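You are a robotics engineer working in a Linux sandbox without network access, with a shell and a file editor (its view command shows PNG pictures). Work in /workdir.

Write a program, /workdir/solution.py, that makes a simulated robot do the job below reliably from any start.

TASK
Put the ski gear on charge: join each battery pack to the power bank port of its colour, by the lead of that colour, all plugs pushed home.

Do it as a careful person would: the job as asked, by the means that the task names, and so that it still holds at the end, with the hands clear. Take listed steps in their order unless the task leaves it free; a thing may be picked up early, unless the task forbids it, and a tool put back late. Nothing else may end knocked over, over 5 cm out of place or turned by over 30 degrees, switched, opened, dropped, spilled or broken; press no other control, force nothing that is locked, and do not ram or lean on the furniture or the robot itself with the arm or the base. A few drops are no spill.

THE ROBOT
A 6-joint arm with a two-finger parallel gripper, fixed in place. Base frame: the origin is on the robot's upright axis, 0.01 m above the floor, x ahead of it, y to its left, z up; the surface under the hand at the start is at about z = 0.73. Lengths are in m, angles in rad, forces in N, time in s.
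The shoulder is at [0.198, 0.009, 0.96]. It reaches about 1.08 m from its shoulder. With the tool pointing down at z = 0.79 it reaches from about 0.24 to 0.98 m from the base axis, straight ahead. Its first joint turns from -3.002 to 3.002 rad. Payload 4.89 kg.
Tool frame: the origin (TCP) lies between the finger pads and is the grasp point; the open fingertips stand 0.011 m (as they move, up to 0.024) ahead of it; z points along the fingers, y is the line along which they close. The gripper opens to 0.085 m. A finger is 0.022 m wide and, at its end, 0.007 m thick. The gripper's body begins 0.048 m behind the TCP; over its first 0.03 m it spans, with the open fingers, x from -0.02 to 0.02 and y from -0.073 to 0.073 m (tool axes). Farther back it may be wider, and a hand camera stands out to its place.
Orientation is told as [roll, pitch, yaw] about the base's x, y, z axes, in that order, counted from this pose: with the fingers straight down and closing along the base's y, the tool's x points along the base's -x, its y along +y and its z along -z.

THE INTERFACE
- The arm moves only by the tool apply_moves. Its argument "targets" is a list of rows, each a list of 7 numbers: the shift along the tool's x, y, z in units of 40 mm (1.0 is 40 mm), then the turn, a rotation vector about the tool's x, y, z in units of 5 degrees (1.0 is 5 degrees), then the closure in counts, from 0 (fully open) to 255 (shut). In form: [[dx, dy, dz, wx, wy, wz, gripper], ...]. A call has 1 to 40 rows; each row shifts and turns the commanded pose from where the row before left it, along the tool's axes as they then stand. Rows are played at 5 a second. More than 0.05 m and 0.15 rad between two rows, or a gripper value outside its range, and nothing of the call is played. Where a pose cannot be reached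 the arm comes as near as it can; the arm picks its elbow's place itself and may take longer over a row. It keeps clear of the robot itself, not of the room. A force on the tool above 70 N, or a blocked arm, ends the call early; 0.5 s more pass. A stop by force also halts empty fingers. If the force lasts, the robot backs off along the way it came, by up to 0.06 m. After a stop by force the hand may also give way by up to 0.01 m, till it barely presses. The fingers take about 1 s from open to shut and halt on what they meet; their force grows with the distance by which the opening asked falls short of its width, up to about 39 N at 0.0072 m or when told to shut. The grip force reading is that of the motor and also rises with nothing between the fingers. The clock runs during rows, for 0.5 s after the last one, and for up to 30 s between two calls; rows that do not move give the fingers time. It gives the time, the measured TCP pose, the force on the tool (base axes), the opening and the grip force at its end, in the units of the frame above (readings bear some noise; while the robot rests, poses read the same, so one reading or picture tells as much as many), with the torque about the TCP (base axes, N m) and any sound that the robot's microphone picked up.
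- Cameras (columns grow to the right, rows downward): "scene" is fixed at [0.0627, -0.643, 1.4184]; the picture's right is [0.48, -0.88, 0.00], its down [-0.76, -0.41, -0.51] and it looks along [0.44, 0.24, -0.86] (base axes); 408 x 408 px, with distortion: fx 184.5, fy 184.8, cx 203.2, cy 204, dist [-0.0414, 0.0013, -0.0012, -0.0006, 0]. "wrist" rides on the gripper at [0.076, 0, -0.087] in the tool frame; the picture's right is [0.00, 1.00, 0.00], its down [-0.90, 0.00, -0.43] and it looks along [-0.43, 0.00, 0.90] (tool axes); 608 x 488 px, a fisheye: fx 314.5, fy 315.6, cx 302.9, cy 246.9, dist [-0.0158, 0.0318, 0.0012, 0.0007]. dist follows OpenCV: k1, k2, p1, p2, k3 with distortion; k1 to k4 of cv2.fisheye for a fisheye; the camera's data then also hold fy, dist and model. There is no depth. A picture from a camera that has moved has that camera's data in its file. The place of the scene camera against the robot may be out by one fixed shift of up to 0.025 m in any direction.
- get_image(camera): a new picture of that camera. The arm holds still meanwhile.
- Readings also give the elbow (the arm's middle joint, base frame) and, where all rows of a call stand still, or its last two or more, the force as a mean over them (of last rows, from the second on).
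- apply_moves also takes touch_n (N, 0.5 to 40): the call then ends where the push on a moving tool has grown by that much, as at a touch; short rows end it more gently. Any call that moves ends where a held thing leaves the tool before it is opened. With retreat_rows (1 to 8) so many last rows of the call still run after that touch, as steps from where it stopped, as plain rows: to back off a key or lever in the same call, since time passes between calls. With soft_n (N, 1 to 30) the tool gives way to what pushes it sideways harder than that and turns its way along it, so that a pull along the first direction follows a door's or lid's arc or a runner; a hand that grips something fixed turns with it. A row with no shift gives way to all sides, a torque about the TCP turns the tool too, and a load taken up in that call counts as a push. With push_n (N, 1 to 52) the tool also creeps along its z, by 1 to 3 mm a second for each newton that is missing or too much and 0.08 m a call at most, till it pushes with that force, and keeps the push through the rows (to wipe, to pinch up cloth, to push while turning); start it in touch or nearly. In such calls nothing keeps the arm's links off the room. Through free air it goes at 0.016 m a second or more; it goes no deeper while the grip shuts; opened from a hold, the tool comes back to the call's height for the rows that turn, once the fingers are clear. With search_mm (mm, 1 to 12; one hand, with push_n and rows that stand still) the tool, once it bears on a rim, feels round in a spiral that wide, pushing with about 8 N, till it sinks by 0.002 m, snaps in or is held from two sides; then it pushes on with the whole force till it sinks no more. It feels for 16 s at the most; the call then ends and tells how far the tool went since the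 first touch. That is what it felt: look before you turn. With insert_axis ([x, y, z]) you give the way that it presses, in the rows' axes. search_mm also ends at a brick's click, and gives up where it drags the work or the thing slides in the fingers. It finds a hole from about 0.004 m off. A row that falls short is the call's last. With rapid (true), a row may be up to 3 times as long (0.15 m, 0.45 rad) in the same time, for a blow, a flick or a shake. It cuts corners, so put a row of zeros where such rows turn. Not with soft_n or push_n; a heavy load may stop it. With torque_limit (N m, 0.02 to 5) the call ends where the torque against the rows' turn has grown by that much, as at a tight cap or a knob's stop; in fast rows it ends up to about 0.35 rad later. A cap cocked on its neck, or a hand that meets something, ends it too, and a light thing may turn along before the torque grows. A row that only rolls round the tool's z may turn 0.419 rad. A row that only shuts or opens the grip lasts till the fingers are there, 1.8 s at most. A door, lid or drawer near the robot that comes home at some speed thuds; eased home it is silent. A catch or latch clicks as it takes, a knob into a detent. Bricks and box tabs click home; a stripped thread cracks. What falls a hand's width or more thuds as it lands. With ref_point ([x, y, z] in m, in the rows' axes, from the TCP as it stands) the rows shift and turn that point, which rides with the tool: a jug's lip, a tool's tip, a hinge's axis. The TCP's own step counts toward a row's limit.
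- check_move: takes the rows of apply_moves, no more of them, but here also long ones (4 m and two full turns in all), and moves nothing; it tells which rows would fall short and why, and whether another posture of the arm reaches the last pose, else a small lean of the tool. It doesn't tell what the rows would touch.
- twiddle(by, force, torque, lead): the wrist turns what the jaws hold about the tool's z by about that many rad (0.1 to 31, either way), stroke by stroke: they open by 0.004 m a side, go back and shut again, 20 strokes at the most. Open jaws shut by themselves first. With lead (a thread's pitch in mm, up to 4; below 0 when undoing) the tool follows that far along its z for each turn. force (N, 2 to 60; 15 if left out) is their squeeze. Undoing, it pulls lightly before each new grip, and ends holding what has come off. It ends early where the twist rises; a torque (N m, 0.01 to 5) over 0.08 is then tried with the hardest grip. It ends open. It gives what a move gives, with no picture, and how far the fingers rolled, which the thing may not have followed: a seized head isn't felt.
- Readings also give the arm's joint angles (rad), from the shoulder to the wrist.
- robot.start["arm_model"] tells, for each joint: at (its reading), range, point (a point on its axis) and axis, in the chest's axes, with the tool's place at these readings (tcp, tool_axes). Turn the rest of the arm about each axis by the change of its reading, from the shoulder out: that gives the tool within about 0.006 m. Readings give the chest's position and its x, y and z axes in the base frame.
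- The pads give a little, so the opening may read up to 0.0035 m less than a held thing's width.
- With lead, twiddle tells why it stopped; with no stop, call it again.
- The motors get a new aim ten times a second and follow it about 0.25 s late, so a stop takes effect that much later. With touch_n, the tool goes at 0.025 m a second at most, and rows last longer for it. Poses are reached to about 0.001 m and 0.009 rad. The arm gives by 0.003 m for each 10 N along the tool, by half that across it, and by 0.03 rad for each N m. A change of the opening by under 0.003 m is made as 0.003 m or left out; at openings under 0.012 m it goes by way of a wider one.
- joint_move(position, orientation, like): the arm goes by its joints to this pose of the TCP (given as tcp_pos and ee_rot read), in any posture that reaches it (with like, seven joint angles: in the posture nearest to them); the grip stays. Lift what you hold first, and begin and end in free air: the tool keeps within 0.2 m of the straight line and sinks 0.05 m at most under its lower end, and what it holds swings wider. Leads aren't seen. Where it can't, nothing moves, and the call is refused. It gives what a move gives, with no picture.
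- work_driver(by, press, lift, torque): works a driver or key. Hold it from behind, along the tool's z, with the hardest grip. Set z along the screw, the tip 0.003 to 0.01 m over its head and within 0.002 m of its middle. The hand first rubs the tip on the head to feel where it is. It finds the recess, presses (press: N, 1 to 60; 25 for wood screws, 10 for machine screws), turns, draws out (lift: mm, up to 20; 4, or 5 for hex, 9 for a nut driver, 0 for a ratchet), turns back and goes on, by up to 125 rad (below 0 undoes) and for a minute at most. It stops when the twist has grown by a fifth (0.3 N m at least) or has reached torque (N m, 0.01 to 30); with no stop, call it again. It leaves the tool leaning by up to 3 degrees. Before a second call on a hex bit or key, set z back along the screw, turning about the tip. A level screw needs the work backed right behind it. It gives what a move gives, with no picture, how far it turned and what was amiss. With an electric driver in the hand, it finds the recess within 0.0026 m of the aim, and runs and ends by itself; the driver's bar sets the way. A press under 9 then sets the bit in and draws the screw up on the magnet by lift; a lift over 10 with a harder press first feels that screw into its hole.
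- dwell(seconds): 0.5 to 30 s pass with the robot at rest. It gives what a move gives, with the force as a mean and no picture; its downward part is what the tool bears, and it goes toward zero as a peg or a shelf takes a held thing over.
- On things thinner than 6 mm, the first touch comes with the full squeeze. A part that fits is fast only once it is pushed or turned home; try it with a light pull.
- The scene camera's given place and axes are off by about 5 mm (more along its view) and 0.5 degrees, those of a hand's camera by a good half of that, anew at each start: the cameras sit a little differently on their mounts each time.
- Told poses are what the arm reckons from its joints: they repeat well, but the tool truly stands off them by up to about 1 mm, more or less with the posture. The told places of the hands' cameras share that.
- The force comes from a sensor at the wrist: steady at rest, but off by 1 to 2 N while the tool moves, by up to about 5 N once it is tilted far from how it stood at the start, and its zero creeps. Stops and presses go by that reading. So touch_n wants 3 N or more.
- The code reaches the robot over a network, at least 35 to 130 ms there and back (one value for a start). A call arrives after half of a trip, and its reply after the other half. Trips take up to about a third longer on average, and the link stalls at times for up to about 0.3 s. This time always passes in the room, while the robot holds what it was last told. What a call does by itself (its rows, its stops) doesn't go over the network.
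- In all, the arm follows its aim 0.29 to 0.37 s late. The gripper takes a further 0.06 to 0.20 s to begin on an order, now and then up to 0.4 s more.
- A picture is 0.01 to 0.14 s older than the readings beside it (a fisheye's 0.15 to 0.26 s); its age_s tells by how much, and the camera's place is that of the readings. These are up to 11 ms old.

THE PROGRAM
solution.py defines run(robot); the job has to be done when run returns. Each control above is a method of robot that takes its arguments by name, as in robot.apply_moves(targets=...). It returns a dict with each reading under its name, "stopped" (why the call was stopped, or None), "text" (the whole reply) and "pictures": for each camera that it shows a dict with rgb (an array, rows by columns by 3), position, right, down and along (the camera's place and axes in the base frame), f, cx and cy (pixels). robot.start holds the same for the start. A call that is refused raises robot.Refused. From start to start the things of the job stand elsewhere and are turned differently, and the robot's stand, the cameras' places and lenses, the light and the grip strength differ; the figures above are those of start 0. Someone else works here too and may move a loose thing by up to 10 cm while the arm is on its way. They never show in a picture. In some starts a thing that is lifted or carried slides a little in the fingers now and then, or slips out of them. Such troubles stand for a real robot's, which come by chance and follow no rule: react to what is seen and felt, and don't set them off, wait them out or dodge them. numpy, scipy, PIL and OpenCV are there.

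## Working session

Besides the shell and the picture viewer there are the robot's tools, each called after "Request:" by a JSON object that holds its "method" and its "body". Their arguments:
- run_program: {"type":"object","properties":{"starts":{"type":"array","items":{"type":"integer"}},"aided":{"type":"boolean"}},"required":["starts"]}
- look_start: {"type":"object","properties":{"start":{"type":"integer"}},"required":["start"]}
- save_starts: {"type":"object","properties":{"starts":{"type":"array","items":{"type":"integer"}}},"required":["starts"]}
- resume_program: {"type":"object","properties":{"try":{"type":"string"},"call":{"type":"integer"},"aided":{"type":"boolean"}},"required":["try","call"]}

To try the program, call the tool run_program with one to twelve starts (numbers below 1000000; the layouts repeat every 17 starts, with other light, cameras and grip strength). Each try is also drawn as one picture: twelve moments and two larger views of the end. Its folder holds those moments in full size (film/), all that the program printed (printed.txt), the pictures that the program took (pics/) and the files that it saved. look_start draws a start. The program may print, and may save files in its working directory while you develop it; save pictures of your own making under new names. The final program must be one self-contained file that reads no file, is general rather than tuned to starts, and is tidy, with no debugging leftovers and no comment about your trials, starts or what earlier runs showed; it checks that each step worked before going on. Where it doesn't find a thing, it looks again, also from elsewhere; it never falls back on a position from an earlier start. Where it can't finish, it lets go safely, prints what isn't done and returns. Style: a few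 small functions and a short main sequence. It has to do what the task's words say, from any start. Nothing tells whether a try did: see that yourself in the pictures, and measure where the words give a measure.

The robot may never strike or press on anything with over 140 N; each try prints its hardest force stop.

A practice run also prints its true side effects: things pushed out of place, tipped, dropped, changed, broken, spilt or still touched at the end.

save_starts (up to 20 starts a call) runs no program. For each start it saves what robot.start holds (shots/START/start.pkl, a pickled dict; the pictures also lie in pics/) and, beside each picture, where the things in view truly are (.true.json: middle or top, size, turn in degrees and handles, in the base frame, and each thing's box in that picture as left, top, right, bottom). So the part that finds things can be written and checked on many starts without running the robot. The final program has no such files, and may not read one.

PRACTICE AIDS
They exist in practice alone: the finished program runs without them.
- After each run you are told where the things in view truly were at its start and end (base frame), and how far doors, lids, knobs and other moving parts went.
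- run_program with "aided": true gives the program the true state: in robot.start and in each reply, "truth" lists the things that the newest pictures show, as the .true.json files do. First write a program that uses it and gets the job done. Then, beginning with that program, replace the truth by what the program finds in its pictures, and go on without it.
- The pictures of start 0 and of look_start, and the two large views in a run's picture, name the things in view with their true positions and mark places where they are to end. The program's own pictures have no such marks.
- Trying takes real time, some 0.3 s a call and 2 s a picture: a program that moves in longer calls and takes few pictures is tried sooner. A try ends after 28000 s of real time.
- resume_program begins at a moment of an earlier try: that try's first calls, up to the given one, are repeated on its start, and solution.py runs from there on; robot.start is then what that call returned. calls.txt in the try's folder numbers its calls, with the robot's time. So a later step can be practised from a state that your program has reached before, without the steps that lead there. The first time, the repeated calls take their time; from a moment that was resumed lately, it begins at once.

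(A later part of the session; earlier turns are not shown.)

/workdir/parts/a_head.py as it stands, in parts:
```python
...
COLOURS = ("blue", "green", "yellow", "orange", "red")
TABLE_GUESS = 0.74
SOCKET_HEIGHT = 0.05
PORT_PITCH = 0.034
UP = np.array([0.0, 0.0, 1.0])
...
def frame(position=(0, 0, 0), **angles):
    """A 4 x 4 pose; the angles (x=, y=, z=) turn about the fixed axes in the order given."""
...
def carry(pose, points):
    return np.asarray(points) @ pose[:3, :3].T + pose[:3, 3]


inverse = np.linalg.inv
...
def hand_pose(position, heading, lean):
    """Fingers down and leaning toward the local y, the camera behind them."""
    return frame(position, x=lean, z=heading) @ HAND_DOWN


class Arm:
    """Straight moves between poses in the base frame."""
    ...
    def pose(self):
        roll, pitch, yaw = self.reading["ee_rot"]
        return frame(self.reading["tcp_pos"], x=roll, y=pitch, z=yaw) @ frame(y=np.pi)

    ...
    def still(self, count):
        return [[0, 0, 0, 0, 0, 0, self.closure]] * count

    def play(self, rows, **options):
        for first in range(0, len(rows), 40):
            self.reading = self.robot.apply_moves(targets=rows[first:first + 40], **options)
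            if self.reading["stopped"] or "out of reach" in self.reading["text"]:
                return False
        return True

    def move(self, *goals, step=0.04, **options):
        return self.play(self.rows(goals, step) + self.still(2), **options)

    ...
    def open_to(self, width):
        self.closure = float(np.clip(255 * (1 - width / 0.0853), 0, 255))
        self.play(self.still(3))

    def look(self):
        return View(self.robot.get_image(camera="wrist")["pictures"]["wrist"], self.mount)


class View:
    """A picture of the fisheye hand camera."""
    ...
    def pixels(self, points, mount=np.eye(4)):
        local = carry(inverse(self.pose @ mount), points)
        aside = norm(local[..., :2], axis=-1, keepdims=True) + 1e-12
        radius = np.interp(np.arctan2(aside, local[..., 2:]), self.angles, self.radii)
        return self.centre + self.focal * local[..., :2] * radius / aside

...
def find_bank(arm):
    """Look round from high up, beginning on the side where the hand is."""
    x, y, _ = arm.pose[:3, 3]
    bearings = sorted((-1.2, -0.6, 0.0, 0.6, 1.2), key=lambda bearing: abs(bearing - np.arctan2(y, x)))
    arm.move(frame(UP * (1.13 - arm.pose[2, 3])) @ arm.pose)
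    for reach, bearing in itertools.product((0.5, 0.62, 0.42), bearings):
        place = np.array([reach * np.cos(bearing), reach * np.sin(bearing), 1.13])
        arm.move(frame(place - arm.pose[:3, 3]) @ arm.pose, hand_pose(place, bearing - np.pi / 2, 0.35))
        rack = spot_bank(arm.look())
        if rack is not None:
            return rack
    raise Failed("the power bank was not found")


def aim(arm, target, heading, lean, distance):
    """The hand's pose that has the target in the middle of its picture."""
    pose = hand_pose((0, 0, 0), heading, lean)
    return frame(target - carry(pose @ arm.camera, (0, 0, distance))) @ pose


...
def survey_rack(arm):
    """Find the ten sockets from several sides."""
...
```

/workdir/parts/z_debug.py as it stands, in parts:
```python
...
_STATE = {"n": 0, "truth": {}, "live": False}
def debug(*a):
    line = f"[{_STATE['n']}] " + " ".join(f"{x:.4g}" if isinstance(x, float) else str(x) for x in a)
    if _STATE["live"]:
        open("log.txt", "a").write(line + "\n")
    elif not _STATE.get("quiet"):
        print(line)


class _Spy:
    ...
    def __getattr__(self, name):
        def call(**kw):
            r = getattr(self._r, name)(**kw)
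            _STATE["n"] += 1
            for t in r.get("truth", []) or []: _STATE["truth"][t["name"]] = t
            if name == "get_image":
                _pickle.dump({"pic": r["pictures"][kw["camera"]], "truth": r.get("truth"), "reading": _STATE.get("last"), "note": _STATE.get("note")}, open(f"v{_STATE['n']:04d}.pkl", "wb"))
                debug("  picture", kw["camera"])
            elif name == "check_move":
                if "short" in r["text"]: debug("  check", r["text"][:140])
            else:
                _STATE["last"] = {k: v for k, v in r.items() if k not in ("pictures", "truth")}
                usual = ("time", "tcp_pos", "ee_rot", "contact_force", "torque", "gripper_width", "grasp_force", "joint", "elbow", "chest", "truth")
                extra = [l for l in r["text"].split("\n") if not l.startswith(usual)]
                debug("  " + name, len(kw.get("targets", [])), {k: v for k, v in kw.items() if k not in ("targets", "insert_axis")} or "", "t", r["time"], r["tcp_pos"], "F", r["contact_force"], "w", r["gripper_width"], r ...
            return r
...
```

```bash
cd /workdir; for d in runs/006*; do echo $d; grep -v '   ' $d/log.txt; grep -E 'reach|force' $d/log.txt; done
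```

```text
runs/006_start0
[24] ba 61 0.1699 1.306 [-0.89  0.23  7.84 -0.62 -1.76 -0.42]
[24] rack [ 638.57 -461.78  775.33] -166.7
[24] socket ('green', 'round') [242.81  -0.47  -0.1 ]
[24] socket ('red', 'flat') [-6.15  0.18 -0.15]
[24] socket ('yellow', 'flat') [27.87  0.39 -0.33]
[28] real 33.38 cpu 1.346
[2]   apply_moves 4  t 1.6 [0.2182, -0.3773, 1.1296] F [-0.1, -0.5, -0.2] w 0.0853 0  mean force: [0.15, 0.02, 0.22]
[3]   apply_moves 15  t 5.3 [0.1811, -0.4663, 1.1299] F [0.4, 0.3, -0.3] w 0.0853 0.1  mean force: [0.45, 0.38, -0.28]
[5]   apply_moves 15  t 9.1 [0.5882, -0.3951, 0.872] F [0.6, 0.2, -0.3] w 0.0853 0  mean force: [1.18, 0.1, -0.37]
[7]   apply_moves 7  t 11.4 [0.771, -0.3508, 0.8706] F [0.5, 0.8, -0.3] w 0.0853 0.1  mean force: [1.06, 0.43, -0.26]
[9]   apply_moves 7  t 13.8 [0.6698, -0.3866, 0.8709] F [0.5, -1.2, -0.4] w 0.0853 0.1  mean force: [0.45, -1.03, -0.36]
[11]   apply_moves 8  t 16.3 [0.5944, -0.4267, 0.8876] F [1.1, 0.1, 0.7] w 0.0853 0.2  mean force: [0.57, 0.03, 0.24]
[13]   apply_moves 8  t 18.8 [0.5668, -0.4122, 0.8698] F [1.5, 1.8, -0.1] w 0.0853 0.1  mean force: [1.29, 1.72, 0.13]
[15]   apply_moves 7  t 21.1 [0.4412, -0.4292, 0.8704] F [0.8, 0.7, -0.5] w 0.0853 0.1  mean force: [0.64, 0.76, -0.29]
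[17]   apply_moves 4  t 22.8 [0.4866, -0.4081, 0.8586] F [0.4, 0.9, -0.8] w 0.0853 0.1  mean force: [0.93, 0.84, -0.38]
[19]   apply_moves 8  t 25.3 [0.6813, -0.3599, 0.8594] F [0.7, 0.6, -1.1] w 0.0853 0  mean force: [1.28, 0.68, -0.9]
[21]   apply_moves 10  t 28.2 [0.3929, -0.4352, 0.8595] F [1.9, 1.6, -0.5] w 0.0853 0.1  mean force: [1.2, 1.55, -0.41]
[23]   apply_moves 13  t 31.7 [0.8067, -0.3359, 0.8599] F [0.5, -0.2, -0.9] w 0.0853 0.1  mean force: [1.7, -0.41, -0.9]
[25]   apply_moves 12  t 35.4 [0.4503, -0.3161, 0.9146] F [0.5, -0.5, 0.2] w 0.0853 0  mean force: [-0.52, -0.2, 0.44]
[27]   apply_moves 10  t 38.2 [0.7427, -0.244, 0.9155] F [0.0, -0.1, 0.6] w 0.0853 0  mean force: [0.58, -0.14, 0.57]
runs/006_start11
[32] real 28.53 cpu 0.6226
[2]   apply_moves 5  t 1.9 [-0.1827, -0.7534, 1.1295] F [0.0, 0.3, -0.2] w 0.0852 0  mean force: [0.1, 0.54, 0.42]
[3]   apply_moves 24  t 2.9 [-0.1678, -0.7423, 1.1295] F [-0.1, -0.2, -0.3] w 0.0852 0.1  out of reach, approached as far as the arm can: row 1 (row 1: the arm would meet the robot's body; short by 0.019 m and 0.0 rad)
[5]   apply_moves 27  t 4.1 [-0.168, -0.7423, 1.1294] F [0.0, -0.3, -0.3] w 0.0852 0  out of reach, approached as far as the arm can: row 1 (row 1: the arm would meet the robot's body; short by 0.039 m and 0.0 rad)
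[7]   apply_moves 30  t 5.3 [-0.1679, -0.7423, 1.1294] F [-0.2, -0.3, -0.4] w 0.0852 0.2  out of reach, approached as far as the arm can: row 1 (row 1: the arm would meet the robot's body; short by 0.04 m and 0.0 rad)
[9]   apply_moves 38  t 6.5 [-0.1679, -0.7423, 1.1294] F [-0.2, -0.3, -0.5] w 0.0852 0  out of reach, approached as far as the arm can: row 1 (row 1: the arm would meet the robot's body; short by 0.039 m and 0.0 rad)
[11]   apply_moves 40  t 7.6 [-0.1679, -0.7423, 1.1294] F [-0.1, -0.3, -0.1] w 0.0852 0  out of reach, approached as far as the arm can: row 1 (row 1: the arm would meet the robot's body; short by 0.039 m and 0.0 rad)
[13]   apply_moves 23  t 8.8 [-0.1679, -0.7423, 1.1294] F [-0.1, -0.2, -0.3] w 0.0852 0  out of reach, approached as far as the arm can: row 1 (row 1: the arm would meet the robot's body; short by 0.039 m and 0.0 rad)
[15]   apply_moves 28  t 10 [-0.1679, -0.7423, 1.1294] F [-0.1, -0.2, -0.4] w 0.0852 0  out of reach, approached as far as the arm can: row 1 (row 1: the arm would meet the robot's body; short by 0.039 m and 0.0 rad)
[17]   apply_moves 33  t 11.1 [-0.1679, -0.7423, 1.1294] F [0.0, -0.3, -0.4] w 0.0852 0  out of reach, approached as far as the arm can: row 1 (row 1: the arm would meet the robot's body; short by 0.039 m and 0.0 rad)
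[19]   apply_moves 40  t 12.3 [-0.1679, -0.7423, 1.1294] F [0.0, -0.5, -0.5] w 0.0852 0.1  out of reach, approached as far as the arm can: row 1 (row 1: the arm would meet the robot's body; short by 0.039 m and 0.0 rad)
[21]   apply_moves 40  t 13.5 [-0.1679, -0.7424, 1.1294] F [0.1, -0.3, -0.6] w 0.0852 0.2  out of reach, approached as far as the arm can: row 1 (row 1: the arm would meet the robot's body; short by 0.039 m and 0.0 rad)
[23]   apply_moves 24  t 14.7 [-0.1679, -0.7423, 1.1294] F [-0.4, -0.5, -0.2] w 0.0852 0.1  out of reach, approached as far as the arm can: row 1 (row 1: the arm would meet the robot's body; short by 0.04 m and 0.0 rad)
[25]   apply_moves 27  t 15.8 [-0.1679, -0.7424, 1.1294] F [-0.2, -0.3, -0.3] w 0.0852 0  out of reach, approached as far as the arm can: row 1 (row 1: the arm would meet the robot's body; short by 0.038 m and 0.0 rad)
[27]   apply_moves 29  t 17 [-0.1679, -0.7424, 1.1294] F [-0.1, -0.5, -0.4] w 0.0852 0  out of reach, approached as far as the arm can: row 1 (row 1: the arm would meet the robot's body; short by 0.039 m and 0.0 rad)
[29]   apply_moves 36  t 18.2 [-0.1679, -0.7423, 1.1294] F [0.1, -0.3, -0.6] w 0.0852 0  out of reach, approached as far as the arm can: row 1 (row 1: the arm would meet the robot's body; short by 0.04 m and 0.0 rad)
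[31]   apply_moves 40  t 19.4 [-0.1679, -0.7423, 1.1294] F [-0.3, -0.2, -0.6] w 0.0852 0.1  out of reach, approached as far as the arm can: row 1 (row 1: the arm would meet the robot's body; short by 0.039 m and 0.0 rad)
runs/006_start19
[30] rack [ 367.76 -801.49  790.71] 174.1
[30] socket ('blue', 'flat') [95.92  0.06 -0.11]
[30] socket ('green', 'flat') [62.02  0.3  -0.25]
[30] socket ('red', 'flat') [-6.03  0.07 -0.1 ]
[30] socket ('yellow', 'flat') [27.96  0.1  -0.04]
[34] real 35.04 cpu 1.345
[2]   apply_moves 3  t 1.4 [-0.1376, -0.763, 1.1296] F [-0.4, 0.2, -0.3] w 0.0853 0  mean force: [-0.11, 0.39, 0.11]
[3]   apply_moves 23  t 2.9 [-0.0529, -0.6845, 1.1298] F [-0.1, 0.2, -0.2] w 0.0853 0  out of reach, approached as far as the arm can: row 4 (row 4: the arm would meet the robot's body; short by 0.04 m and 0.0 rad)
[5]   apply_moves 24  t 3.9 [-0.0495, -0.6817, 1.1303] F [0.1, -0.4, -0.2] w 0.0853 0.1  out of reach, approached as far as the arm can: row 1 (row 1: the arm would meet the robot's body; short by 0.034 m and 0.0 rad)
[7]   apply_moves 27  t 5 [-0.0495, -0.6817, 1.1301] F [-0.4, -0.6, -0.1] w 0.0853 0.1  out of reach, approached as far as the arm can: row 1 (row 1: the arm would meet the robot's body; short by 0.04 m and 0.0 rad)
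[9]   apply_moves 35  t 6 [-0.0495, -0.6817, 1.1302] F [0.1, -0.7, -0.1] w 0.0853 0  out of reach, approached as far as the arm can: row 1 (row 1: the arm would meet the robot's body; short by 0.04 m and 0.0 rad)
[11]   apply_moves 40  t 7 [-0.0495, -0.6817, 1.1302] F [-0.3, -0.5, -0.1] w 0.0853 0.1  out of reach, approached as far as the arm can: row 1 (row 1: the arm would meet the robot's body; short by 0.039 m and 0.0 rad)
[13]   apply_moves 20  t 11.9 [0.2251, -0.5773, 1.13] F [0.1, -0.4, -0.1] w 0.0853 0.1  mean force: [-0.05, -0.53, -0.32]
[15]   apply_moves 11  t 14.9 [0.3496, -0.7398, 0.8708] F [0.5, -0.9, -0.9] w 0.0853 0  mean force: [0.11, -1.58, -0.94]
[17]   apply_moves 7  t 17.2 [0.5382, -0.7591, 0.8715] F [0.2, -1.2, -1.0] w 0.0853 0  mean force: [0.51, -1.38, -0.87]
[19]   apply_moves 7  t 19.6 [0.4307, -0.7602, 0.871] F [0.4, -0.3, -0.2] w 0.0853 0  mean force: [0.17, -0.2, -0.6]
[21]   apply_moves 8  t 22.1 [0.3452, -0.7719, 0.8888] F [-0.2, -0.6, 0.0] w 0.0853 0.1  mean force: [0.02, -0.38, -0.24]
[23]   apply_moves 8  t 24.6 [0.3251, -0.7493, 0.8711] F [0.5, -1.5, -0.5] w 0.0853 0.1  mean force: [0.1, -1.58, -0.36]
[25]   apply_moves 7  t 26.8 [0.1999, -0.7248, 0.8724] F [0.2, -1.6, 0.0] w 0.0853 0.1  mean force: [-0.06, -1.15, -0.44]
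[27]   apply_moves 4  t 28.5 [0.2504, -0.7194, 0.8594] F [-0.1, -1.9, -1.1] w 0.0853 0.1  mean force: [0.23, -1.66, -0.79]
[29]   apply_moves 8  t 31 [0.4494, -0.7381, 0.8601] F [-0.3, -1.3, -1.3] w 0.0853 0.2  mean force: [0.28, -1.75, -1.14]
[31]   apply_moves 9  t 34 [0.2365, -0.6096, 0.9254] F [-0.3, -0.4, 0.2] w 0.0853 0  mean force: [-0.63, 0.33, 0.08]
[33]   apply_moves 10  t 36.9 [0.5346, -0.6402, 0.9242] F [-0.6, -0.2, -0.1] w 0.0853 0.2  mean force: [0.0, -0.15, 0.09]
runs/006_start4
[20] rack [ 257.04 -695.32  785.68] 166.1
[20] socket ('blue', 'flat') [96.12  0.52 -0.22]
[20] socket ('green', 'flat') [62.01  0.32 -0.13]
[20] socket ('red', 'flat') [-6.07  0.02 -0.11]
[20] socket ('yellow', 'flat') [27.97  0.22 -0.09]
[24] real 27.48 cpu 1.03
[2]   apply_moves 5  t 1.8 [0.1055, -0.5885, 1.1302] F [0.4, -0.6, -0.5] w 0.0852 0.1  mean force: [0.36, -0.13, 0.13]
[3]   apply_moves 16  t 5.8 [0.1808, -0.4657, 1.13] F [-1.2, -0.4, -0.2] w 0.0852 0.1  mean force: [-1.17, -0.38, -0.25]
[5]   apply_moves 10  t 8.7 [0.2437, -0.6271, 0.8697] F [-2.5, -0.4, 0.5] w 0.0852 0.1  mean force: [-2.22, -0.91, 0.22]
[7]   apply_moves 7  t 11 [0.4283, -0.6719, 0.87] F [-2.5, -0.8, 0.1] w 0.0852 0  mean force: [-2.0, -1.13, -0.04]
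[9]   apply_moves 7  t 13.3 [0.3214, -0.6572, 0.8708] F [-1.9, -0.2, 0.4] w 0.0852 0  mean force: [-2.06, 0.05, 0.15]
[11]   apply_moves 8  t 15.8 [0.2364, -0.6568, 0.8881] F [-0.6, -0.8, 0.1] w 0.0852 0  mean force: [-0.7, -0.52, -0.15]
[13]   apply_moves 8  t 18.4 [0.2188, -0.6332, 0.8697] F [-0.9, -1.5, 0.2] w 0.0852 0.1  mean force: [-1.11, -1.54, 0.31]
[15]   apply_moves 7  t 20.7 [0.0981, -0.5912, 0.8703] F [-2.4, 0.0, 0.0] w 0.0852 0  mean force: [-2.42, -0.2, 0.29]
[17]   apply_moves 4  t 22.4 [0.1497, -0.5929, 0.8593] F [-3.1, -0.8, 0.5] w 0.0852 0.1  mean force: [-2.91, -0.71, 0.72]
[19]   apply_moves 7  t 24.7 [0.3438, -0.639, 0.8598] F [-3.5, -1.0, 0.2] w 0.0852 0  mean force: [-2.7, -1.15, 0.28]
[21]   apply_moves 9  t 27.8 [0.1512, -0.4868, 0.9137] F [-0.1, -1.0, -0.6] w 0.0852 0.1  mean force: [-0.47, -0.06, -0.31]
[23]   apply_moves 10  t 30.6 [0.4424, -0.5596, 0.9129] F [-0.5, -0.4, 0.0] w 0.0852 0.1  mean force: [0.5, -0.46, 0.13]
```

```bash
cd /workdir; sed -i 's/debug("  picture"/debug("|picture"/; s/debug("  check"/debug("|check"/; s/debug("  " + name/debug("|" + name/; s/"chest", "truth")/"chest", "truth", "mean force")/' parts/z_debug.py
python3 - <<'E'
import pickle,numpy as np,solution as S
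for s in (0,4,19):
    rack,so,m=pickle.load(open(f'runs/006_start{s}/rack.pkl','rb'))
    print([l.strip() for l in open(f'runs/006_start{s}/log.txt') if ' ba ' in l])
    P=np.array(sorted((S.carry(S.inverse(rack),p)*1000).tolist() for p in so.values())); print(P.T)
E
```

```text
['[24] ba 61 0.1699 1.306 [-0.89  0.23  7.84 -0.62 -1.76 -0.42]']
[[-250.98 -186.85 -122.03  -40.14   -6.15   27.87   61.8    95.8   177.86  242.81]
 [  -0.9     0.29    0.18    0.33    0.18    0.39    0.19    0.13   -0.31   -0.47]
 [   0.92    0.13    0.14   -0.12   -0.15   -0.33   -0.24   -0.25    0.     -0.1 ]]
['[20] ba 54 0.1751 1.181 [ 3.02 -3.   -7.09 -0.16 -0.79 -6.29]']
[[-252.03 -186.9  -121.97  -39.99   -6.07   27.97   62.01   96.12  178.05  242.8 ]
 [  -0.09   -0.16   -0.17   -0.      0.02    0.22    0.32    0.52   -0.13   -0.52]
 [  -0.12   -0.09    0.05    0.     -0.11   -0.09   -0.13   -0.22    0.2     0.49]]
['[30] ba 58 0.1555 0.5721 [ 0.9  -3.43 -2.12  2.52 -3.3   1.31]']
[[-251.62 -186.87 -121.78  -40.04   -6.03   27.96   62.02   95.92  177.73  242.71]
 [  -0.35    0.15   -0.08    0.19    0.07    0.1     0.3     0.06   -0.3    -0.14]
 [   0.27   -0.03    0.1    -0.08   -0.1    -0.04   -0.25   -0.11    0.19    0.06]]
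```

```bash
cd /workdir; sed -i 's/^SOCKET_HEIGHT = 0.05/SOCKET_HEIGHT = 0.045/' parts/a_head.py; cat > dev/meas.py <<'E'
import sys; sys.path.insert(0,'.')
import pickle,numpy as np,cv2,solution as S
rack,so,m=pickle.load(open('runs/006_start4/rack.pkl','rb'))
tz=rack[2,3]-0.045
rows=[]
for f,name in (('v017','green flat plug'),('v017','green round plug'),('v011','red flat plug'),('v011','red round plug')):
    r,l=pickle.load(open(f'runs/003_start4/{f}.pkl','rb')); v=S.View(r['pictures']['wrist'],m)
    t=[t for t in r['truth'] if t['name']==name][0]
    P=S.frame([*t['centre'][:2],tz],z=np.radians(t['yaw']))
    h=t['size'][1]; ims=[]
    for z in (h,h/2+(0.00225 if 'flat' in name else 0)):
        y,x=np.meshgrid(np.arange(-36,36,0.1),np.arange(-13,13,0.1))
        px=v.pixels(S.carry(P,np.dstack([x/1000,y/1000,x*0+z]))).astype(np.float32)
        im=cv2.remap(v.rgb[...,::-1].astype(np.uint8),px[...,0],px[...,1],cv2.INTER_CUBIC)
        for k in range(-35,36): cv2.line(im,(360+k*10,0),(360+k*10,12 if k%5 else 260),(255,255,255) if k else (0,0,0))
        for k in range(-12,13): cv2.line(im,(0,130+k*10),(12 if k%5 else 720,130+k*10),(255,255,255) if k else (0,0,0))
        ims.append(im)
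    rows.append(np.hstack(ims))
cv2.imwrite('dev/a.png',np.vstack(rows))
E
python3 dev/meas.py
```

```text
(no output)
```

View /workdir/dev/a.png

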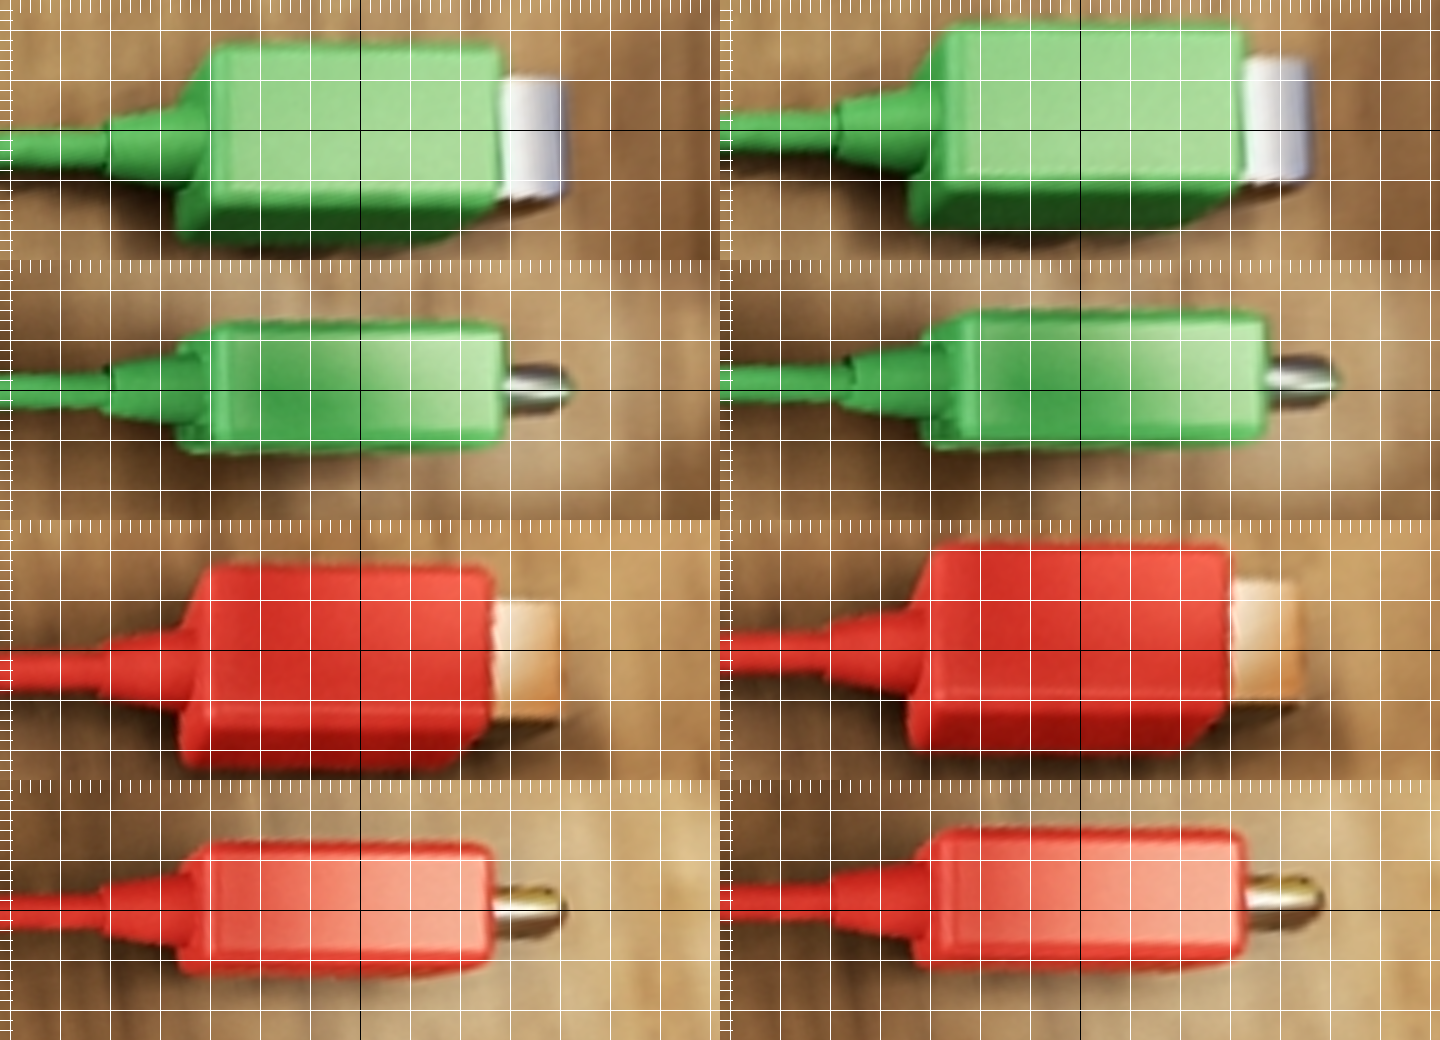

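```bash
cd /workdir; python3 - <<'E'
s=open('parts/a_head.py').read()
s=s.replace("""        arm.move(frame(place - arm.pose[:3, 3]) @ arm.pose, hand_pose(place, bearing - np.pi / 2, 0.35))
""","""        swing = np.linspace(0, bearing - np.arctan2(arm.pose[1, 3], arm.pose[0, 3]), 5)
        arm.move(*[frame(z=angle) @ arm.pose for angle in swing], hand_pose(place, bearing - np.pi / 2, 0.35))
""")
open('parts/a_head.py','w').write(s)
E
cat > parts/x2.py <<'E'


def grip_pose(lean, corner):
    h = hand_pose((0, 0, 0), 0, lean)
    return frame(np.array(corner) - carry(h, (0.011, 0, 0.024))) @ h


def true_plug(name):
    t = _STATE["truth"][f"{name[0]} {name[1]} plug"]
    return frame(t["centre"], z=np.radians(t["yaw"])) @ frame((0, -0.001, 0)), t


def tell(rack, name, sockets):
    for kind in ("flat", "round"):
        P, t = true_plug((name[0], kind))
        debug("   true", kind, (carry(inverse(rack), P[:3, 3]) - carry(inverse(rack), sockets[name[0], kind])) * 1000, "yaw", (t["yaw"] - np.degrees(np.arctan2(rack[1, 0], rack[0, 0])) + 180) % 360 - 180, t["tilt"], t["foot_top_z"])


def run(robot):
    arm = Arm(robot)
    rack, sockets = survey_rack(arm)
    _pickle.dump((rack, sockets, arm.mount), open("rack.pkl", "wb"))
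    heading = np.arctan2(rack[1, 0], rack[0, 0]); table = rack[2, 3] - SOCKET_HEIGHT
    for name in itertools.product(COLOURS, ("flat", "round")):
        debug("==", name)
        width = 0.017 if name[1] == "flat" else 0.013
        P, t = true_plug(name); P[2, 3] = table + 0.0057
        G = grip_pose(0.45, (0, -0.009, -0.005))
        arm.open_to(width + 0.014)
        arm.move(frame(UP * 0.09) @ P @ G, frame(UP * 0.03) @ P @ G); arm.look()
        P, t = true_plug(name); P[2, 3] = table + 0.0057
        arm.move(frame(UP * 0.006) @ P @ G)
        arm.move(frame(UP * -0.004) @ P @ G, step=0.001, touch_n=4)
        debug("touch at", (arm.pose[2, 3] - (P @ G)[2, 3]) * 1000)
        arm.move(frame(UP * 0.0015) @ arm.pose)
        arm.open_to(0)
        arm.look()
        P2, t = true_plug(name); P2[2, 3] = P[2, 3]
        G = inverse(P2) @ arm.pose; debug("G", G[:3, 3] * 1000)
        G = hand_pose((0, G[1, 3], G[2, 3]), 0, 0.45)
        S = frame(sockets[name], z=heading)
        at = lambda gap: S @ frame((0, -0.025 - gap, 0)) @ G
        arm.move(frame(UP * 0.06) @ arm.pose, frame(UP * 0.03) @ at(0.03), at(0.006), step=0.02)
        arm.look(); tell(rack, name, sockets)
        arm.move(at(0.002))
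        axis = (arm.pose[:3, :3].T @ rack[:3, 1]).tolist()
        arm.play(arm.still(10), push_n=30, search_mm=4, insert_axis=axis)
        debug("depth", carry(inverse(S), (arm.pose @ inverse(G))[:3, 3]) * 1000)
        arm.look(); tell(rack, name, sockets)
        arm.open_to(width + 0.008)
        arm.move(arm.pose @ frame((0, 0, -0.06)))
        arm.move(aim(arm, carry(S, (0, -0.1, -0.045)), heading, 0.3, 0.26)); arm.look(); tell(rack, name, sockets)
E
cat parts/a_head.py parts/x2.py parts/z_debug.py > solution.py
```

```text
(no output)
```

Request:
{"method": "run_program", "body": {"starts": [4], "aided": true}}

```text
start 4: the program ran to its end; ended at 354 s after 190 calls; force stops 0; side effects: none; picture: runs/007_start4/film.png
truly, at the start (base frame, m): red charging lead middle [0.433, -0.541, 0.744]; red flat plug middle [0.415, -0.641, 0.747], turned 157.0 degrees; red round plug middle [0.373, -0.623, 0.747], turned 157.0 degrees; orange charging lead middle [0.565, -0.609, 0.744]; orange flat plug middle [0.536, -0.707, 0.747], turned 151.0 degrees; orange round plug middle [0.496, -0.684, 0.747], turned 151.0 degrees; yellow charging lead middle [0.287, -0.527, 0.744]; yellow flat plug middle [0.322, -0.622, 0.747], turned -173.0 degrees; yellow round plug middle [0.277, -0.628, 0.747], turned -173.0 degrees; blue charging lead middle [0.173, -0.525, 0.744]; blue flat plug middle [0.199, -0.623, 0.747], turned -178.0 degrees; blue round plug middle [0.153, -0.625, 0.747], turned -178.0 degrees; green charging lead middle [0.1, -0.47, 0.744]; green flat plug middle [0.095, -0.571, 0.747], turned 164.0 degrees; green round plug middle [0.051, -0.558, 0.747], turned 164.0 degrees; forest scene leaflet middle [0.107, -0.849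, 0.874], turned -14.0 degrees
truly, at the end (base frame, m): red charging lead middle [0.411, -0.659, 0.77]; red flat plug middle [0.284, -0.666, 0.76], turned 92.0 degrees; red round plug middle [0.504, -0.742, 0.788], turned 166.0 degrees; orange charging lead middle [0.328, -0.604, 0.761]; orange flat plug middle [0.299, -0.69, 0.786], turned 164.0 degrees; orange round plug middle [0.423, -0.651, 0.755], turned -124.0 degrees; yellow charging lead middle [0.308, -0.639, 0.793]; yellow flat plug middle [0.253, -0.652, 0.747], turned 101.0 degrees; yellow round plug middle [0.37, -0.704, 0.792], turned -171.0 degrees; blue charging lead middle [0.174, -0.646, 0.775]; blue flat plug middle [0.119, -0.645, 0.748], turned -72.0 degrees; blue round plug middle [0.088, -0.638, 0.787], turned 162.0 degrees; green charging lead middle [0.13, -0.558, 0.772]; green flat plug middle [0.198, -0.664, 0.788], turned 171.0 degrees; green round plug middle [0.023, -0.623, 0.787], turned 166.0 degrees; nougat middle [0.682, -0.619, 0.751], turned -101.0 degrees
```

```bash
cd /workdir; d=$(ls -d runs/007*); sed -n '/== (.blue., .flat/,/== (.blue., .round/p' $d/log.txt | cut -c1-330; grep -E -v '\|' $d/log.txt | tail -n +12 | grep -v '^.[0-9]*. G'; grep push_n $d/log.txt | cut -d'}' -f2 | cut -d']' -f2-
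```

```text
[20] == ('blue', 'flat')
[21] |apply_moves 3  t 27.5 [0.345, -0.6433, 0.8532] F [-2.2, -1.0, -0.1] w 0.0308 0.1 
[22] |apply_moves 8  t 29.8 [0.1986, -0.6126, 0.7988] F [-1.6, -0.1, 0.5] w 0.0308 0 
[23] |picture wrist
[24] |apply_moves 3  t 31.3 [0.1986, -0.6128, 0.7744] F [-2.3, -0.7, 0.2] w 0.0308 0 
[25] |apply_moves 13 {'touch_n': 4} t 34.4 [0.1984, -0.6126, 0.7666] F [-1.7, -0.9, 0.7] w 0.0308 0.6 stopped in row 13: the force on the tool changed by as much as was asked; the commanded pose now lies on the row's line, as far along as the tool got stopped in row 13: the force on the tool changed by as much as was asked; the 
[25] touch at -1.593
[26] |apply_moves 3  t 35.8 [0.1983, -0.6126, 0.7676] F [-1.8, -0.6, -0.4] w 0.0308 0 
[27] |apply_moves 3  t 37.7 [0.1983, -0.6126, 0.7676] F [-1.5, -0.6, -0.4] w 0.0168 38.1 
[28] |picture wrist
[28] G [-0.66 -9.38 20.8 ]
[29] |apply_moves 11  t 40.8 [0.1734, -0.6339, 0.8073] F [-1.6, 0.0, 0.3] w 0.0168 37.5 
[30] |picture wrist
[30]    true flat [  0.74 -30.43   0.93] yaw -0.2112 90 [0.781, 0.792]
[30]    true round [-59.95 -44.4  -39.45] yaw 15.79 90 [0.741, 0.753]
[31] |apply_moves 3  t 42.2 [0.1722, -0.6374, 0.8073] F [-1.6, -0.4, 0.3] w 0.0168 37.9 
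[32] |apply_moves 10 {'push_n': 30, 'search_mm': 4} t 50.3 [0.1683, -0.6483, 0.8093] F [-0.8, 2.5, 1.0] w 0.0168 38.2 stopped in row 10: it sank and bears again, or is held from two sides; the commanded pose is now the measured one the tool went since the first touch: [-0.0031, -0.0073, 0.0023] heard: snap stopped in row 10: it 
[32] depth [  1.04 -17.46   1.64]
[33] |picture wrist
[33]    true flat [  1.56 -16.85   1.93] yaw 1.789 85 [0.781, 0.796]
[33]    true round [-59.95 -44.4  -39.45] yaw 15.79 90 [0.741, 0.753]
[34] |apply_moves 3  t 52 [0.1682, -0.6484, 0.8093] F [-1.4, -0.1, -0.2] w 0.0248 0 
[35] |apply_moves 4  t 53.6 [0.1722, -0.6277, 0.8654] F [-1.6, -1.1, -0.3] w 0.0248 0.1 
[36] |apply_moves 6  t 55.5 [0.2022, -0.5068, 0.8674] F [-1.6, -1.0, 0.3] w 0.0248 0 
[37] |picture wrist
[37]    true flat [  1.56 -16.85   1.93] yaw 1.789 87 [0.781, 0.795]
[37]    true round [-59.95 -44.4  -39.45] yaw 15.79 90 [0.741, 0.753]
[37] == ('blue', 'round')
[37] == ('blue', 'round')
[42] touch at -1.693
[47]    true flat [  1.79 -21.94 -12.07] yaw 2.789 120 [0.757, 0.792]
[47]    true round [  1.2  -30.4   -0.45] yaw -0.2112 90 [0.78, 0.792]
[49] depth [  0.46 -16.41   0.64]
[50]    true flat [  2.53 -20.73 -12.07] yaw 2.789 121 [0.757, 0.792]
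[50]    true round [  0.78 -16.09   1.55] yaw -0.2112 86 [0.78, 0.795]
[54]    true flat [  2.53 -20.73 -12.07] yaw 2.789 121 [0.757, 0.792]
[54]    true round [  0.78 -16.09   1.55] yaw -0.2112 87 [0.78, 0.795]
[54] == ('green', 'flat')
[59] touch at -1.493
[64]    true flat [  1.12 -31.44  -0.09] yaw -0.2112 90 [0.781, 0.792]
[64]    true round [-16.19 -80.38 -39.32] yaw -46.21 90 [0.741, 0.753]
[66] depth [  0.85 -16.69   1.45]
[67]    true flat [  1.68 -16.89   1.91] yaw 0.7888 84 [0.781, 0.796]
[67]    true round [-17.44 -79.59 -39.32] yaw -50.21 90 [0.741, 0.753]
[71]    true flat [  2.93 -17.62   1.91] yaw 2.789 86 [0.781, 0.795]
[71]    true round [-17.44 -79.59 -39.32] yaw -50.21 90 [0.741, 0.753]
[71] == ('green', 'round')
[76] touch at -1.593
[81]    true flat [  2.94 -17.62   1.91] yaw 3.789 87 [0.781, 0.795]
[81]    true round [  0.26 -31.52  -0.32] yaw -0.2112 90 [0.78, 0.792]
[83] depth [  0.43 -16.35   0.49]
[84]    true flat [  2.94 -17.62   1.91] yaw 3.789 87 [0.781, 0.795]
[84]    true round [  1.55 -15.76   0.68] yaw -0.2112 87 [0.78, 0.794]
[88]    true flat [  2.94 -17.62   1.91] yaw 3.789 87 [0.781, 0.795]
[88]    true round [  1.55 -15.76   0.68] yaw -0.2112 87 [0.78, 0.794]
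[88] == ('yellow', 'flat')
[93] touch at -1.593
[98]    true flat [ -0.04 -30.96  -0.01] yaw -0.2112 90 [0.78, 0.791]
[98]    true round [122.46 -66.17 -39.02] yaw 52.79 90 [0.741, 0.753]
[100] depth [  0.27 -17.75   1.76]
[101]    true flat [  0.75 -17.38   1.99] yaw -0.2112 85 [0.781, 0.796]
[101]    true round [115.81 -51.21 -39.02] yaw 61.79 90 [0.741, 0.753]
[105]    true flat [  0.75 -17.38   1.99] yaw -0.2112 87 [0.781, 0.795]
[105]    true round [114.61 -50.48 -39.02] yaw 61.79 90 [0.741, 0.753]
[105] == ('yellow', 'round')
[110] touch at -1.093
[115]    true flat [-72.6  -78.01 -37.01] yaw -54.21 82 [0.74, 0.758]
[115]    true round [  0.56 -30.38   0.98] yaw 0.7888 90 [0.781, 0.793]
[117] depth [  0.68 -20.12   2.61]
[118]    true flat [-69.48 -74.06 -36.01] yaw -60.21 77 [0.739, 0.761]
[118]    true round [  1.82 -18.75   3.98] yaw 0.7888 81 [0.78, 0.799]
[122]    true flat [-69.48 -74.06 -36.01] yaw -60.21 79 [0.74, 0.76]
[122]    true round [  1.82 -18.75   2.98] yaw 0.7888 84 [0.78, 0.798]
[122] == ('orange', 'flat')
[127] touch at -1.893
[132]    true flat [  0.45 -32.97  -1.02] yaw -0.2112 90 [0.78, 0.791]
[132]    true round [-19.79 -67.26 -38.  ] yaw -36.21 89 [0.741, 0.755]
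[134] depth [  0.77 -14.84   1.54]
[135]    true flat [  1.49 -16.24   1.98] yaw -0.2112 86 [0.781, 0.795]
[135]    true round [-19.81 -67.25 -38.  ] yaw -37.21 89 [0.741, 0.755]
[139]    true flat [  1.49 -16.24   1.98] yaw -0.2112 86 [0.781, 0.795]
[139]    true round [-19.81 -67.25 -38.  ] yaw -37.21 89 [0.741, 0.755]
[139] == ('orange', 'round')
[144] touch at 8.207
[149]    true flat [  1.49 -16.24   1.98] yaw -0.2112 87 [0.781, 0.795]
[149]    true round [ -7.98 -73.59 -38.  ] yaw -39.21 89 [0.741, 0.755]
[151] depth [ 1.24 -7.39  4.54]
[152]    true flat [  1.49 -16.24   1.98] yaw -0.2112 87 [0.781, 0.795]
[152]    true round [ -7.98 -73.59 -38.  ] yaw -39.21 89 [0.741, 0.755]
[156]    true flat [  1.49 -16.24   1.98] yaw -0.2112 87 [0.781, 0.795]
[156]    true round [ -7.98 -73.59 -38.  ] yaw -39.21 89 [0.741, 0.755]
[156] == ('red', 'flat')
[161] touch at -1.593
[166]    true flat [ -2.81 -31.55  -5.08] yaw 4.789 86 [0.772, 0.79]
[166]    true round [173.29 -91.48 -38.91] yaw 70.79 90 [0.741, 0.753]
[168] depth [ -3.53 -11.76   1.89]
[169]    true flat [ -1.93 -18.95  -9.08] yaw -3.211 39 [0.755, 0.8]
[169]    true round [172.4  -83.   -38.91] yaw 97.79 90 [0.741, 0.753]
[173]    true flat [-30.81 -30.2  -29.08] yaw 12.79 51 [0.738, 0.777]
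[173]    true round [171.44 -83.28 -38.91] yaw 95.79 90 [0.741, 0.753]
[173] == ('red', 'round')
[178] touch at -1.293
[183]    true flat [-16.51 -33.82 -26.08] yaw -80.21 53 [0.738, 0.782]
[183]    true round [  0.41 -29.31   2.09] yaw -0.2112 90 [0.782, 0.794]
[185] depth [  0.35 -15.78   0.5 ]
[186]    true flat [-14.07 -35.39 -26.08] yaw -74.21 53 [0.737, 0.782]
[186]    true round [  0.96 -14.76   2.09] yaw -0.2112 86 [0.78, 0.796]
[190]    true flat [-14.07 -35.39 -26.08] yaw -74.21 53 [0.737, 0.782]
[190]    true round [  0.96 -14.76   2.09] yaw -0.2112 87 [0.78, 0.795]
[190] real 637.2 cpu 2.03
 F [-0.8, 2.5, 1.0] w 0.0168 38.2 stopped in row 10: it sank and bears again, or is held from two sides; the commanded pose is now the measured one the tool went since the first touch: [-0.0031, -0.0073, 0.0023] heard: snap stopped in row 10: it sank and bears again, or is held from two sides; the commanded pose is now the measured one
 F [-1.8, 0.5, -1.0] w 0.0132 37.7 stopped in row 10: it sank and bears again, or is held from two sides; the commanded pose is now the measured one the tool went since the first touch: [-0.003, -0.0089, 0.0014] heard: snap stopped in row 10: it sank and bears again, or is held from two sides; the commanded pose is now the measured one
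 F [-0.9, 1.5, -1.3] w 0.0168 38.1 stopped in row 10: it sank and bears again, or is held from two sides; the commanded pose is now the measured one the tool went since the first touch: [-0.0031, -0.0085, 0.0029] heard: snap stopped in row 10: it sank and bears again, or is held from two sides; the commanded pose is now the measured one
 F [-1.5, 1.7, 1.3] w 0.0128 37.8 stopped in row 10: it sank and bears again, or is held from two sides; the commanded pose is now the measured one the tool went since the first touch: [-0.0016, -0.0066, 0.0012] heard: snap stopped in row 10: it sank and bears again, or is held from two sides; the commanded pose is now the measured one
 F [-1.1, 1.1, 0.5] w 0.0168 38.2 stopped in row 10: it sank and bears again, or is held from two sides; the commanded pose is now the measured one the tool went since the first touch: [-0.0031, -0.0098, 0.0027] stopped in row 10: it sank and bears again, or is held from two sides; the commanded pose is now the measured one
 F [-0.2, 0.6, 0.1] w 0.0128 38.5 stopped in row 10: it sank and bears again, or is held from two sides; the commanded pose is now the measured one the tool went since the first touch: [-0.0014, -0.0069, 0.0043] stopped in row 10: it sank and bears again, or is held from two sides; the commanded pose is now the measured one
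 F [-0.5, 4.3, -0.9] w 0.0172 37.1 stopped in row 10: it sank and bears again, or is held from two sides; the commanded pose is now the measured one the tool went since the first touch: [-0.0025, -0.0086, 0.0019] heard: snap stopped in row 10: it sank and bears again, or is held from two sides; the commanded pose is now the measured one
 F [6.3, 4.3, 2.0] w 0 31.1  the tool went since the first touch: [-0.0018, 0.0005, 0.0043]
 F [1.7, 2.5, 0.1] w 0.0172 37.9 stopped in row 10: it sank and bears again, or is held from two sides; the commanded pose is now the measured one the tool went since the first touch: [0.0016, -0.0163, 0.0032] stopped in row 10: it sank and bears again, or is held from two sides; the commanded pose is now the measured one
 F [1.0, 0.7, -0.4] w 0.0128 37.8 stopped in row 10: it sank and bears again, or is held from two sides; the commanded pose is now the measured one the tool went since the first touch: [-0.0009, -0.0078, 0.0018] heard: snap stopped in row 10: it sank and bears again, or is held from two sides; the commanded pose is now the measured one
```

```bash
cd /workdir; cat > dev/show.py <<'E'
import sys, cv2, numpy as np, pickle, glob
d,cols,scale=glob.glob('runs/'+sys.argv[1])[0],int(sys.argv[2]),float(sys.argv[3])
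ims=[]
for n in sys.argv[4:]:
    f=sorted(glob.glob(d+'/v*.pkl'))[int(n)] if int(n)<0 else f'{d}/v{int(n):04d}.pkl'
    im=pickle.load(open(f,'rb'))['pic']['rgb'][...,::-1].copy()
    im=cv2.resize(im,(int(608*scale),int(488*scale)),interpolation=cv2.INTER_CUBIC if scale>=1 else cv2.INTER_AREA)
    cv2.putText(im,f[-8:-4],(5,15),0,.5,(0,255,255),1); ims.append(im)
while len(ims)%cols: ims.append(ims[0]*0)
cv2.imwrite('dev/a.png',np.vstack([np.hstack(ims[j:j+cols]) for j in range(0,len(ims),cols)]))
E
python3 dev/show.py '007*' 4 0.75 23 30 33 45 71 105 122 139 142 159 166 190
```

```text
(no output)
```

View /workdir/dev/a.png

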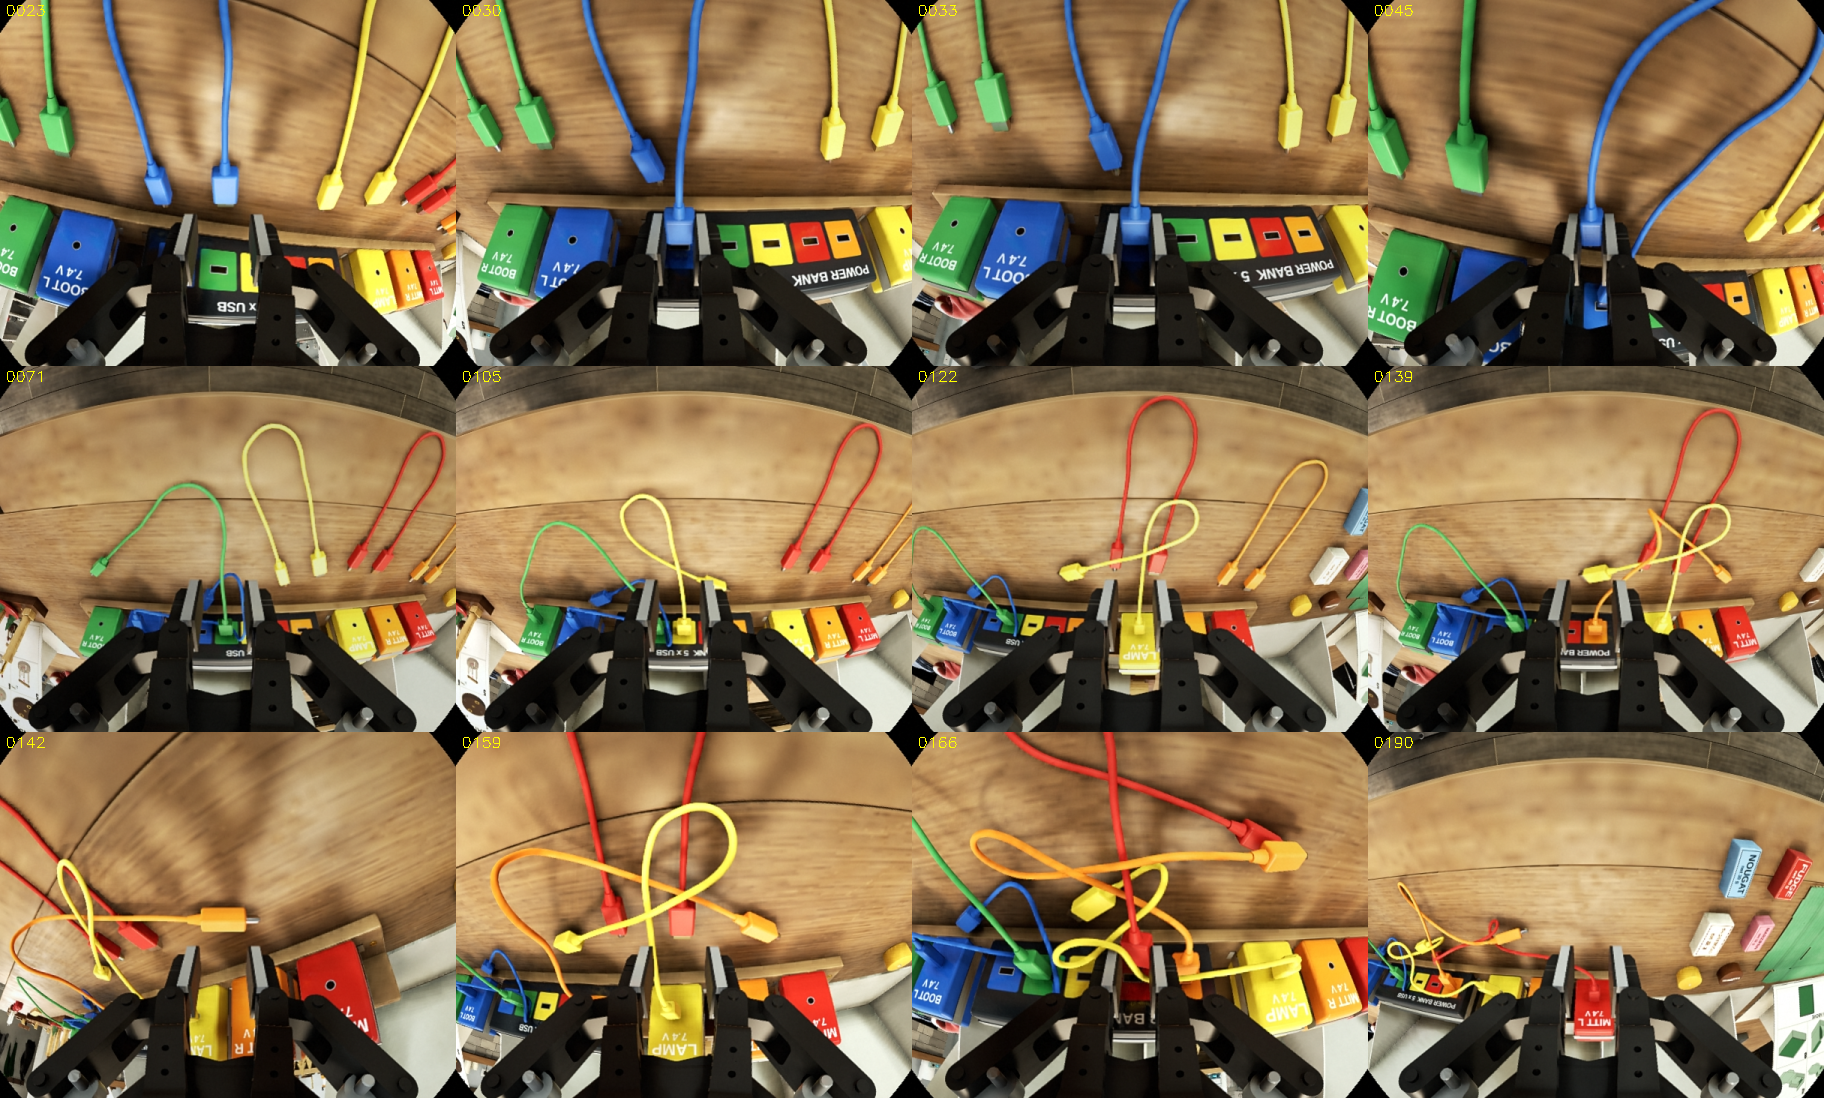

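```bash
cd /workdir; sed -n '/== (.blue., .round/,/G \[/p' runs/007_start4/log.txt | cut -c1-120; cat > parts/x3.py <<'E'


def run(robot):
    arm = Arm(robot); arm.closure = 255
    rack, sockets, arm.mount = _pickle.load(open("/workdir/runs/007_start4/rack.pkl", "rb"))
    name = ("blue", "flat"); R = rack[:3, :3]; p0 = arm.pose.copy(); f0 = arm.force
    def step(d, n=1):
        v = arm.pose[:3, :3].T @ R @ np.array(d) / 40 / n
        arm.play([[*v.tolist(), 0, 0, 0, 255]] * n + arm.still(2))
        debug("step", d, "pos", R.T @ (arm.pose - p0)[:3, 3] * 1000, "rot", np.degrees(R.T @ Rotation.from_matrix(arm.pose[:3, :3] @ p0[:3, :3].T).as_rotvec()), "F", R.T @ (np.array(arm.reading["mean force"]) - f0), arm.reading.get("heard", ""))
    def tell():
        arm.look(); t = _STATE["truth"]["blue flat plug"]; debug("true", R.T @ (t["centre"] - sockets[name]) * 1000, t["yaw"], t["tilt"])
    for k in range(5): step((0, 2, 0))
    for k in range(14):
        f = -(R.T @ (np.array(arm.reading["mean force"]) - f0))[1]
        if f > 38: break
        step((0, 1, -0.3 * (f > 2)))
        if k % 4 == 3: tell()
    tell()
    for k in range(16):
        step((0, -1, 0.3))
        if k % 4 == 3: tell()
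E
cat parts/a_head.py parts/x3.py parts/z_debug.py > solution.py
```

```text
[37] == ('blue', 'round')
[38] |apply_moves 3  t 57 [0.2022, -0.5068, 0.8674] F [-1.8, -1.1, 0.3] w 0.028 0.1 
[39] |apply_moves 7  t 59.1 [0.1529, -0.6138, 0.7987] F [-1.7, -0.6, 1.5] w 0.0276 0.1 
[40] |picture wrist
[41] |apply_moves 3  t 60.6 [0.1526, -0.6148, 0.7736] F [-1.5, -0.6, 1.0] w 0.028 0.1 
[42] |apply_moves 12 {'touch_n': 4} t 63.8 [0.1526, -0.6147, 0.7665] F [-1.4, -0.1, 4.4] w 0.028 0.1  heard: pop
[42] touch at -1.693
[43] |apply_moves 3  t 65.1 [0.1526, -0.6147, 0.7665] F [-1.4, -0.6, 2.9] w 0.028 0 
[44] |apply_moves 3  t 66.9 [0.1521, -0.6148, 0.7672] F [-2.3, -0.1, 3.1] w 0.0128 37.2 
[45] |picture wrist
[45] G [-0.46 -9.19 20.4 ]
```

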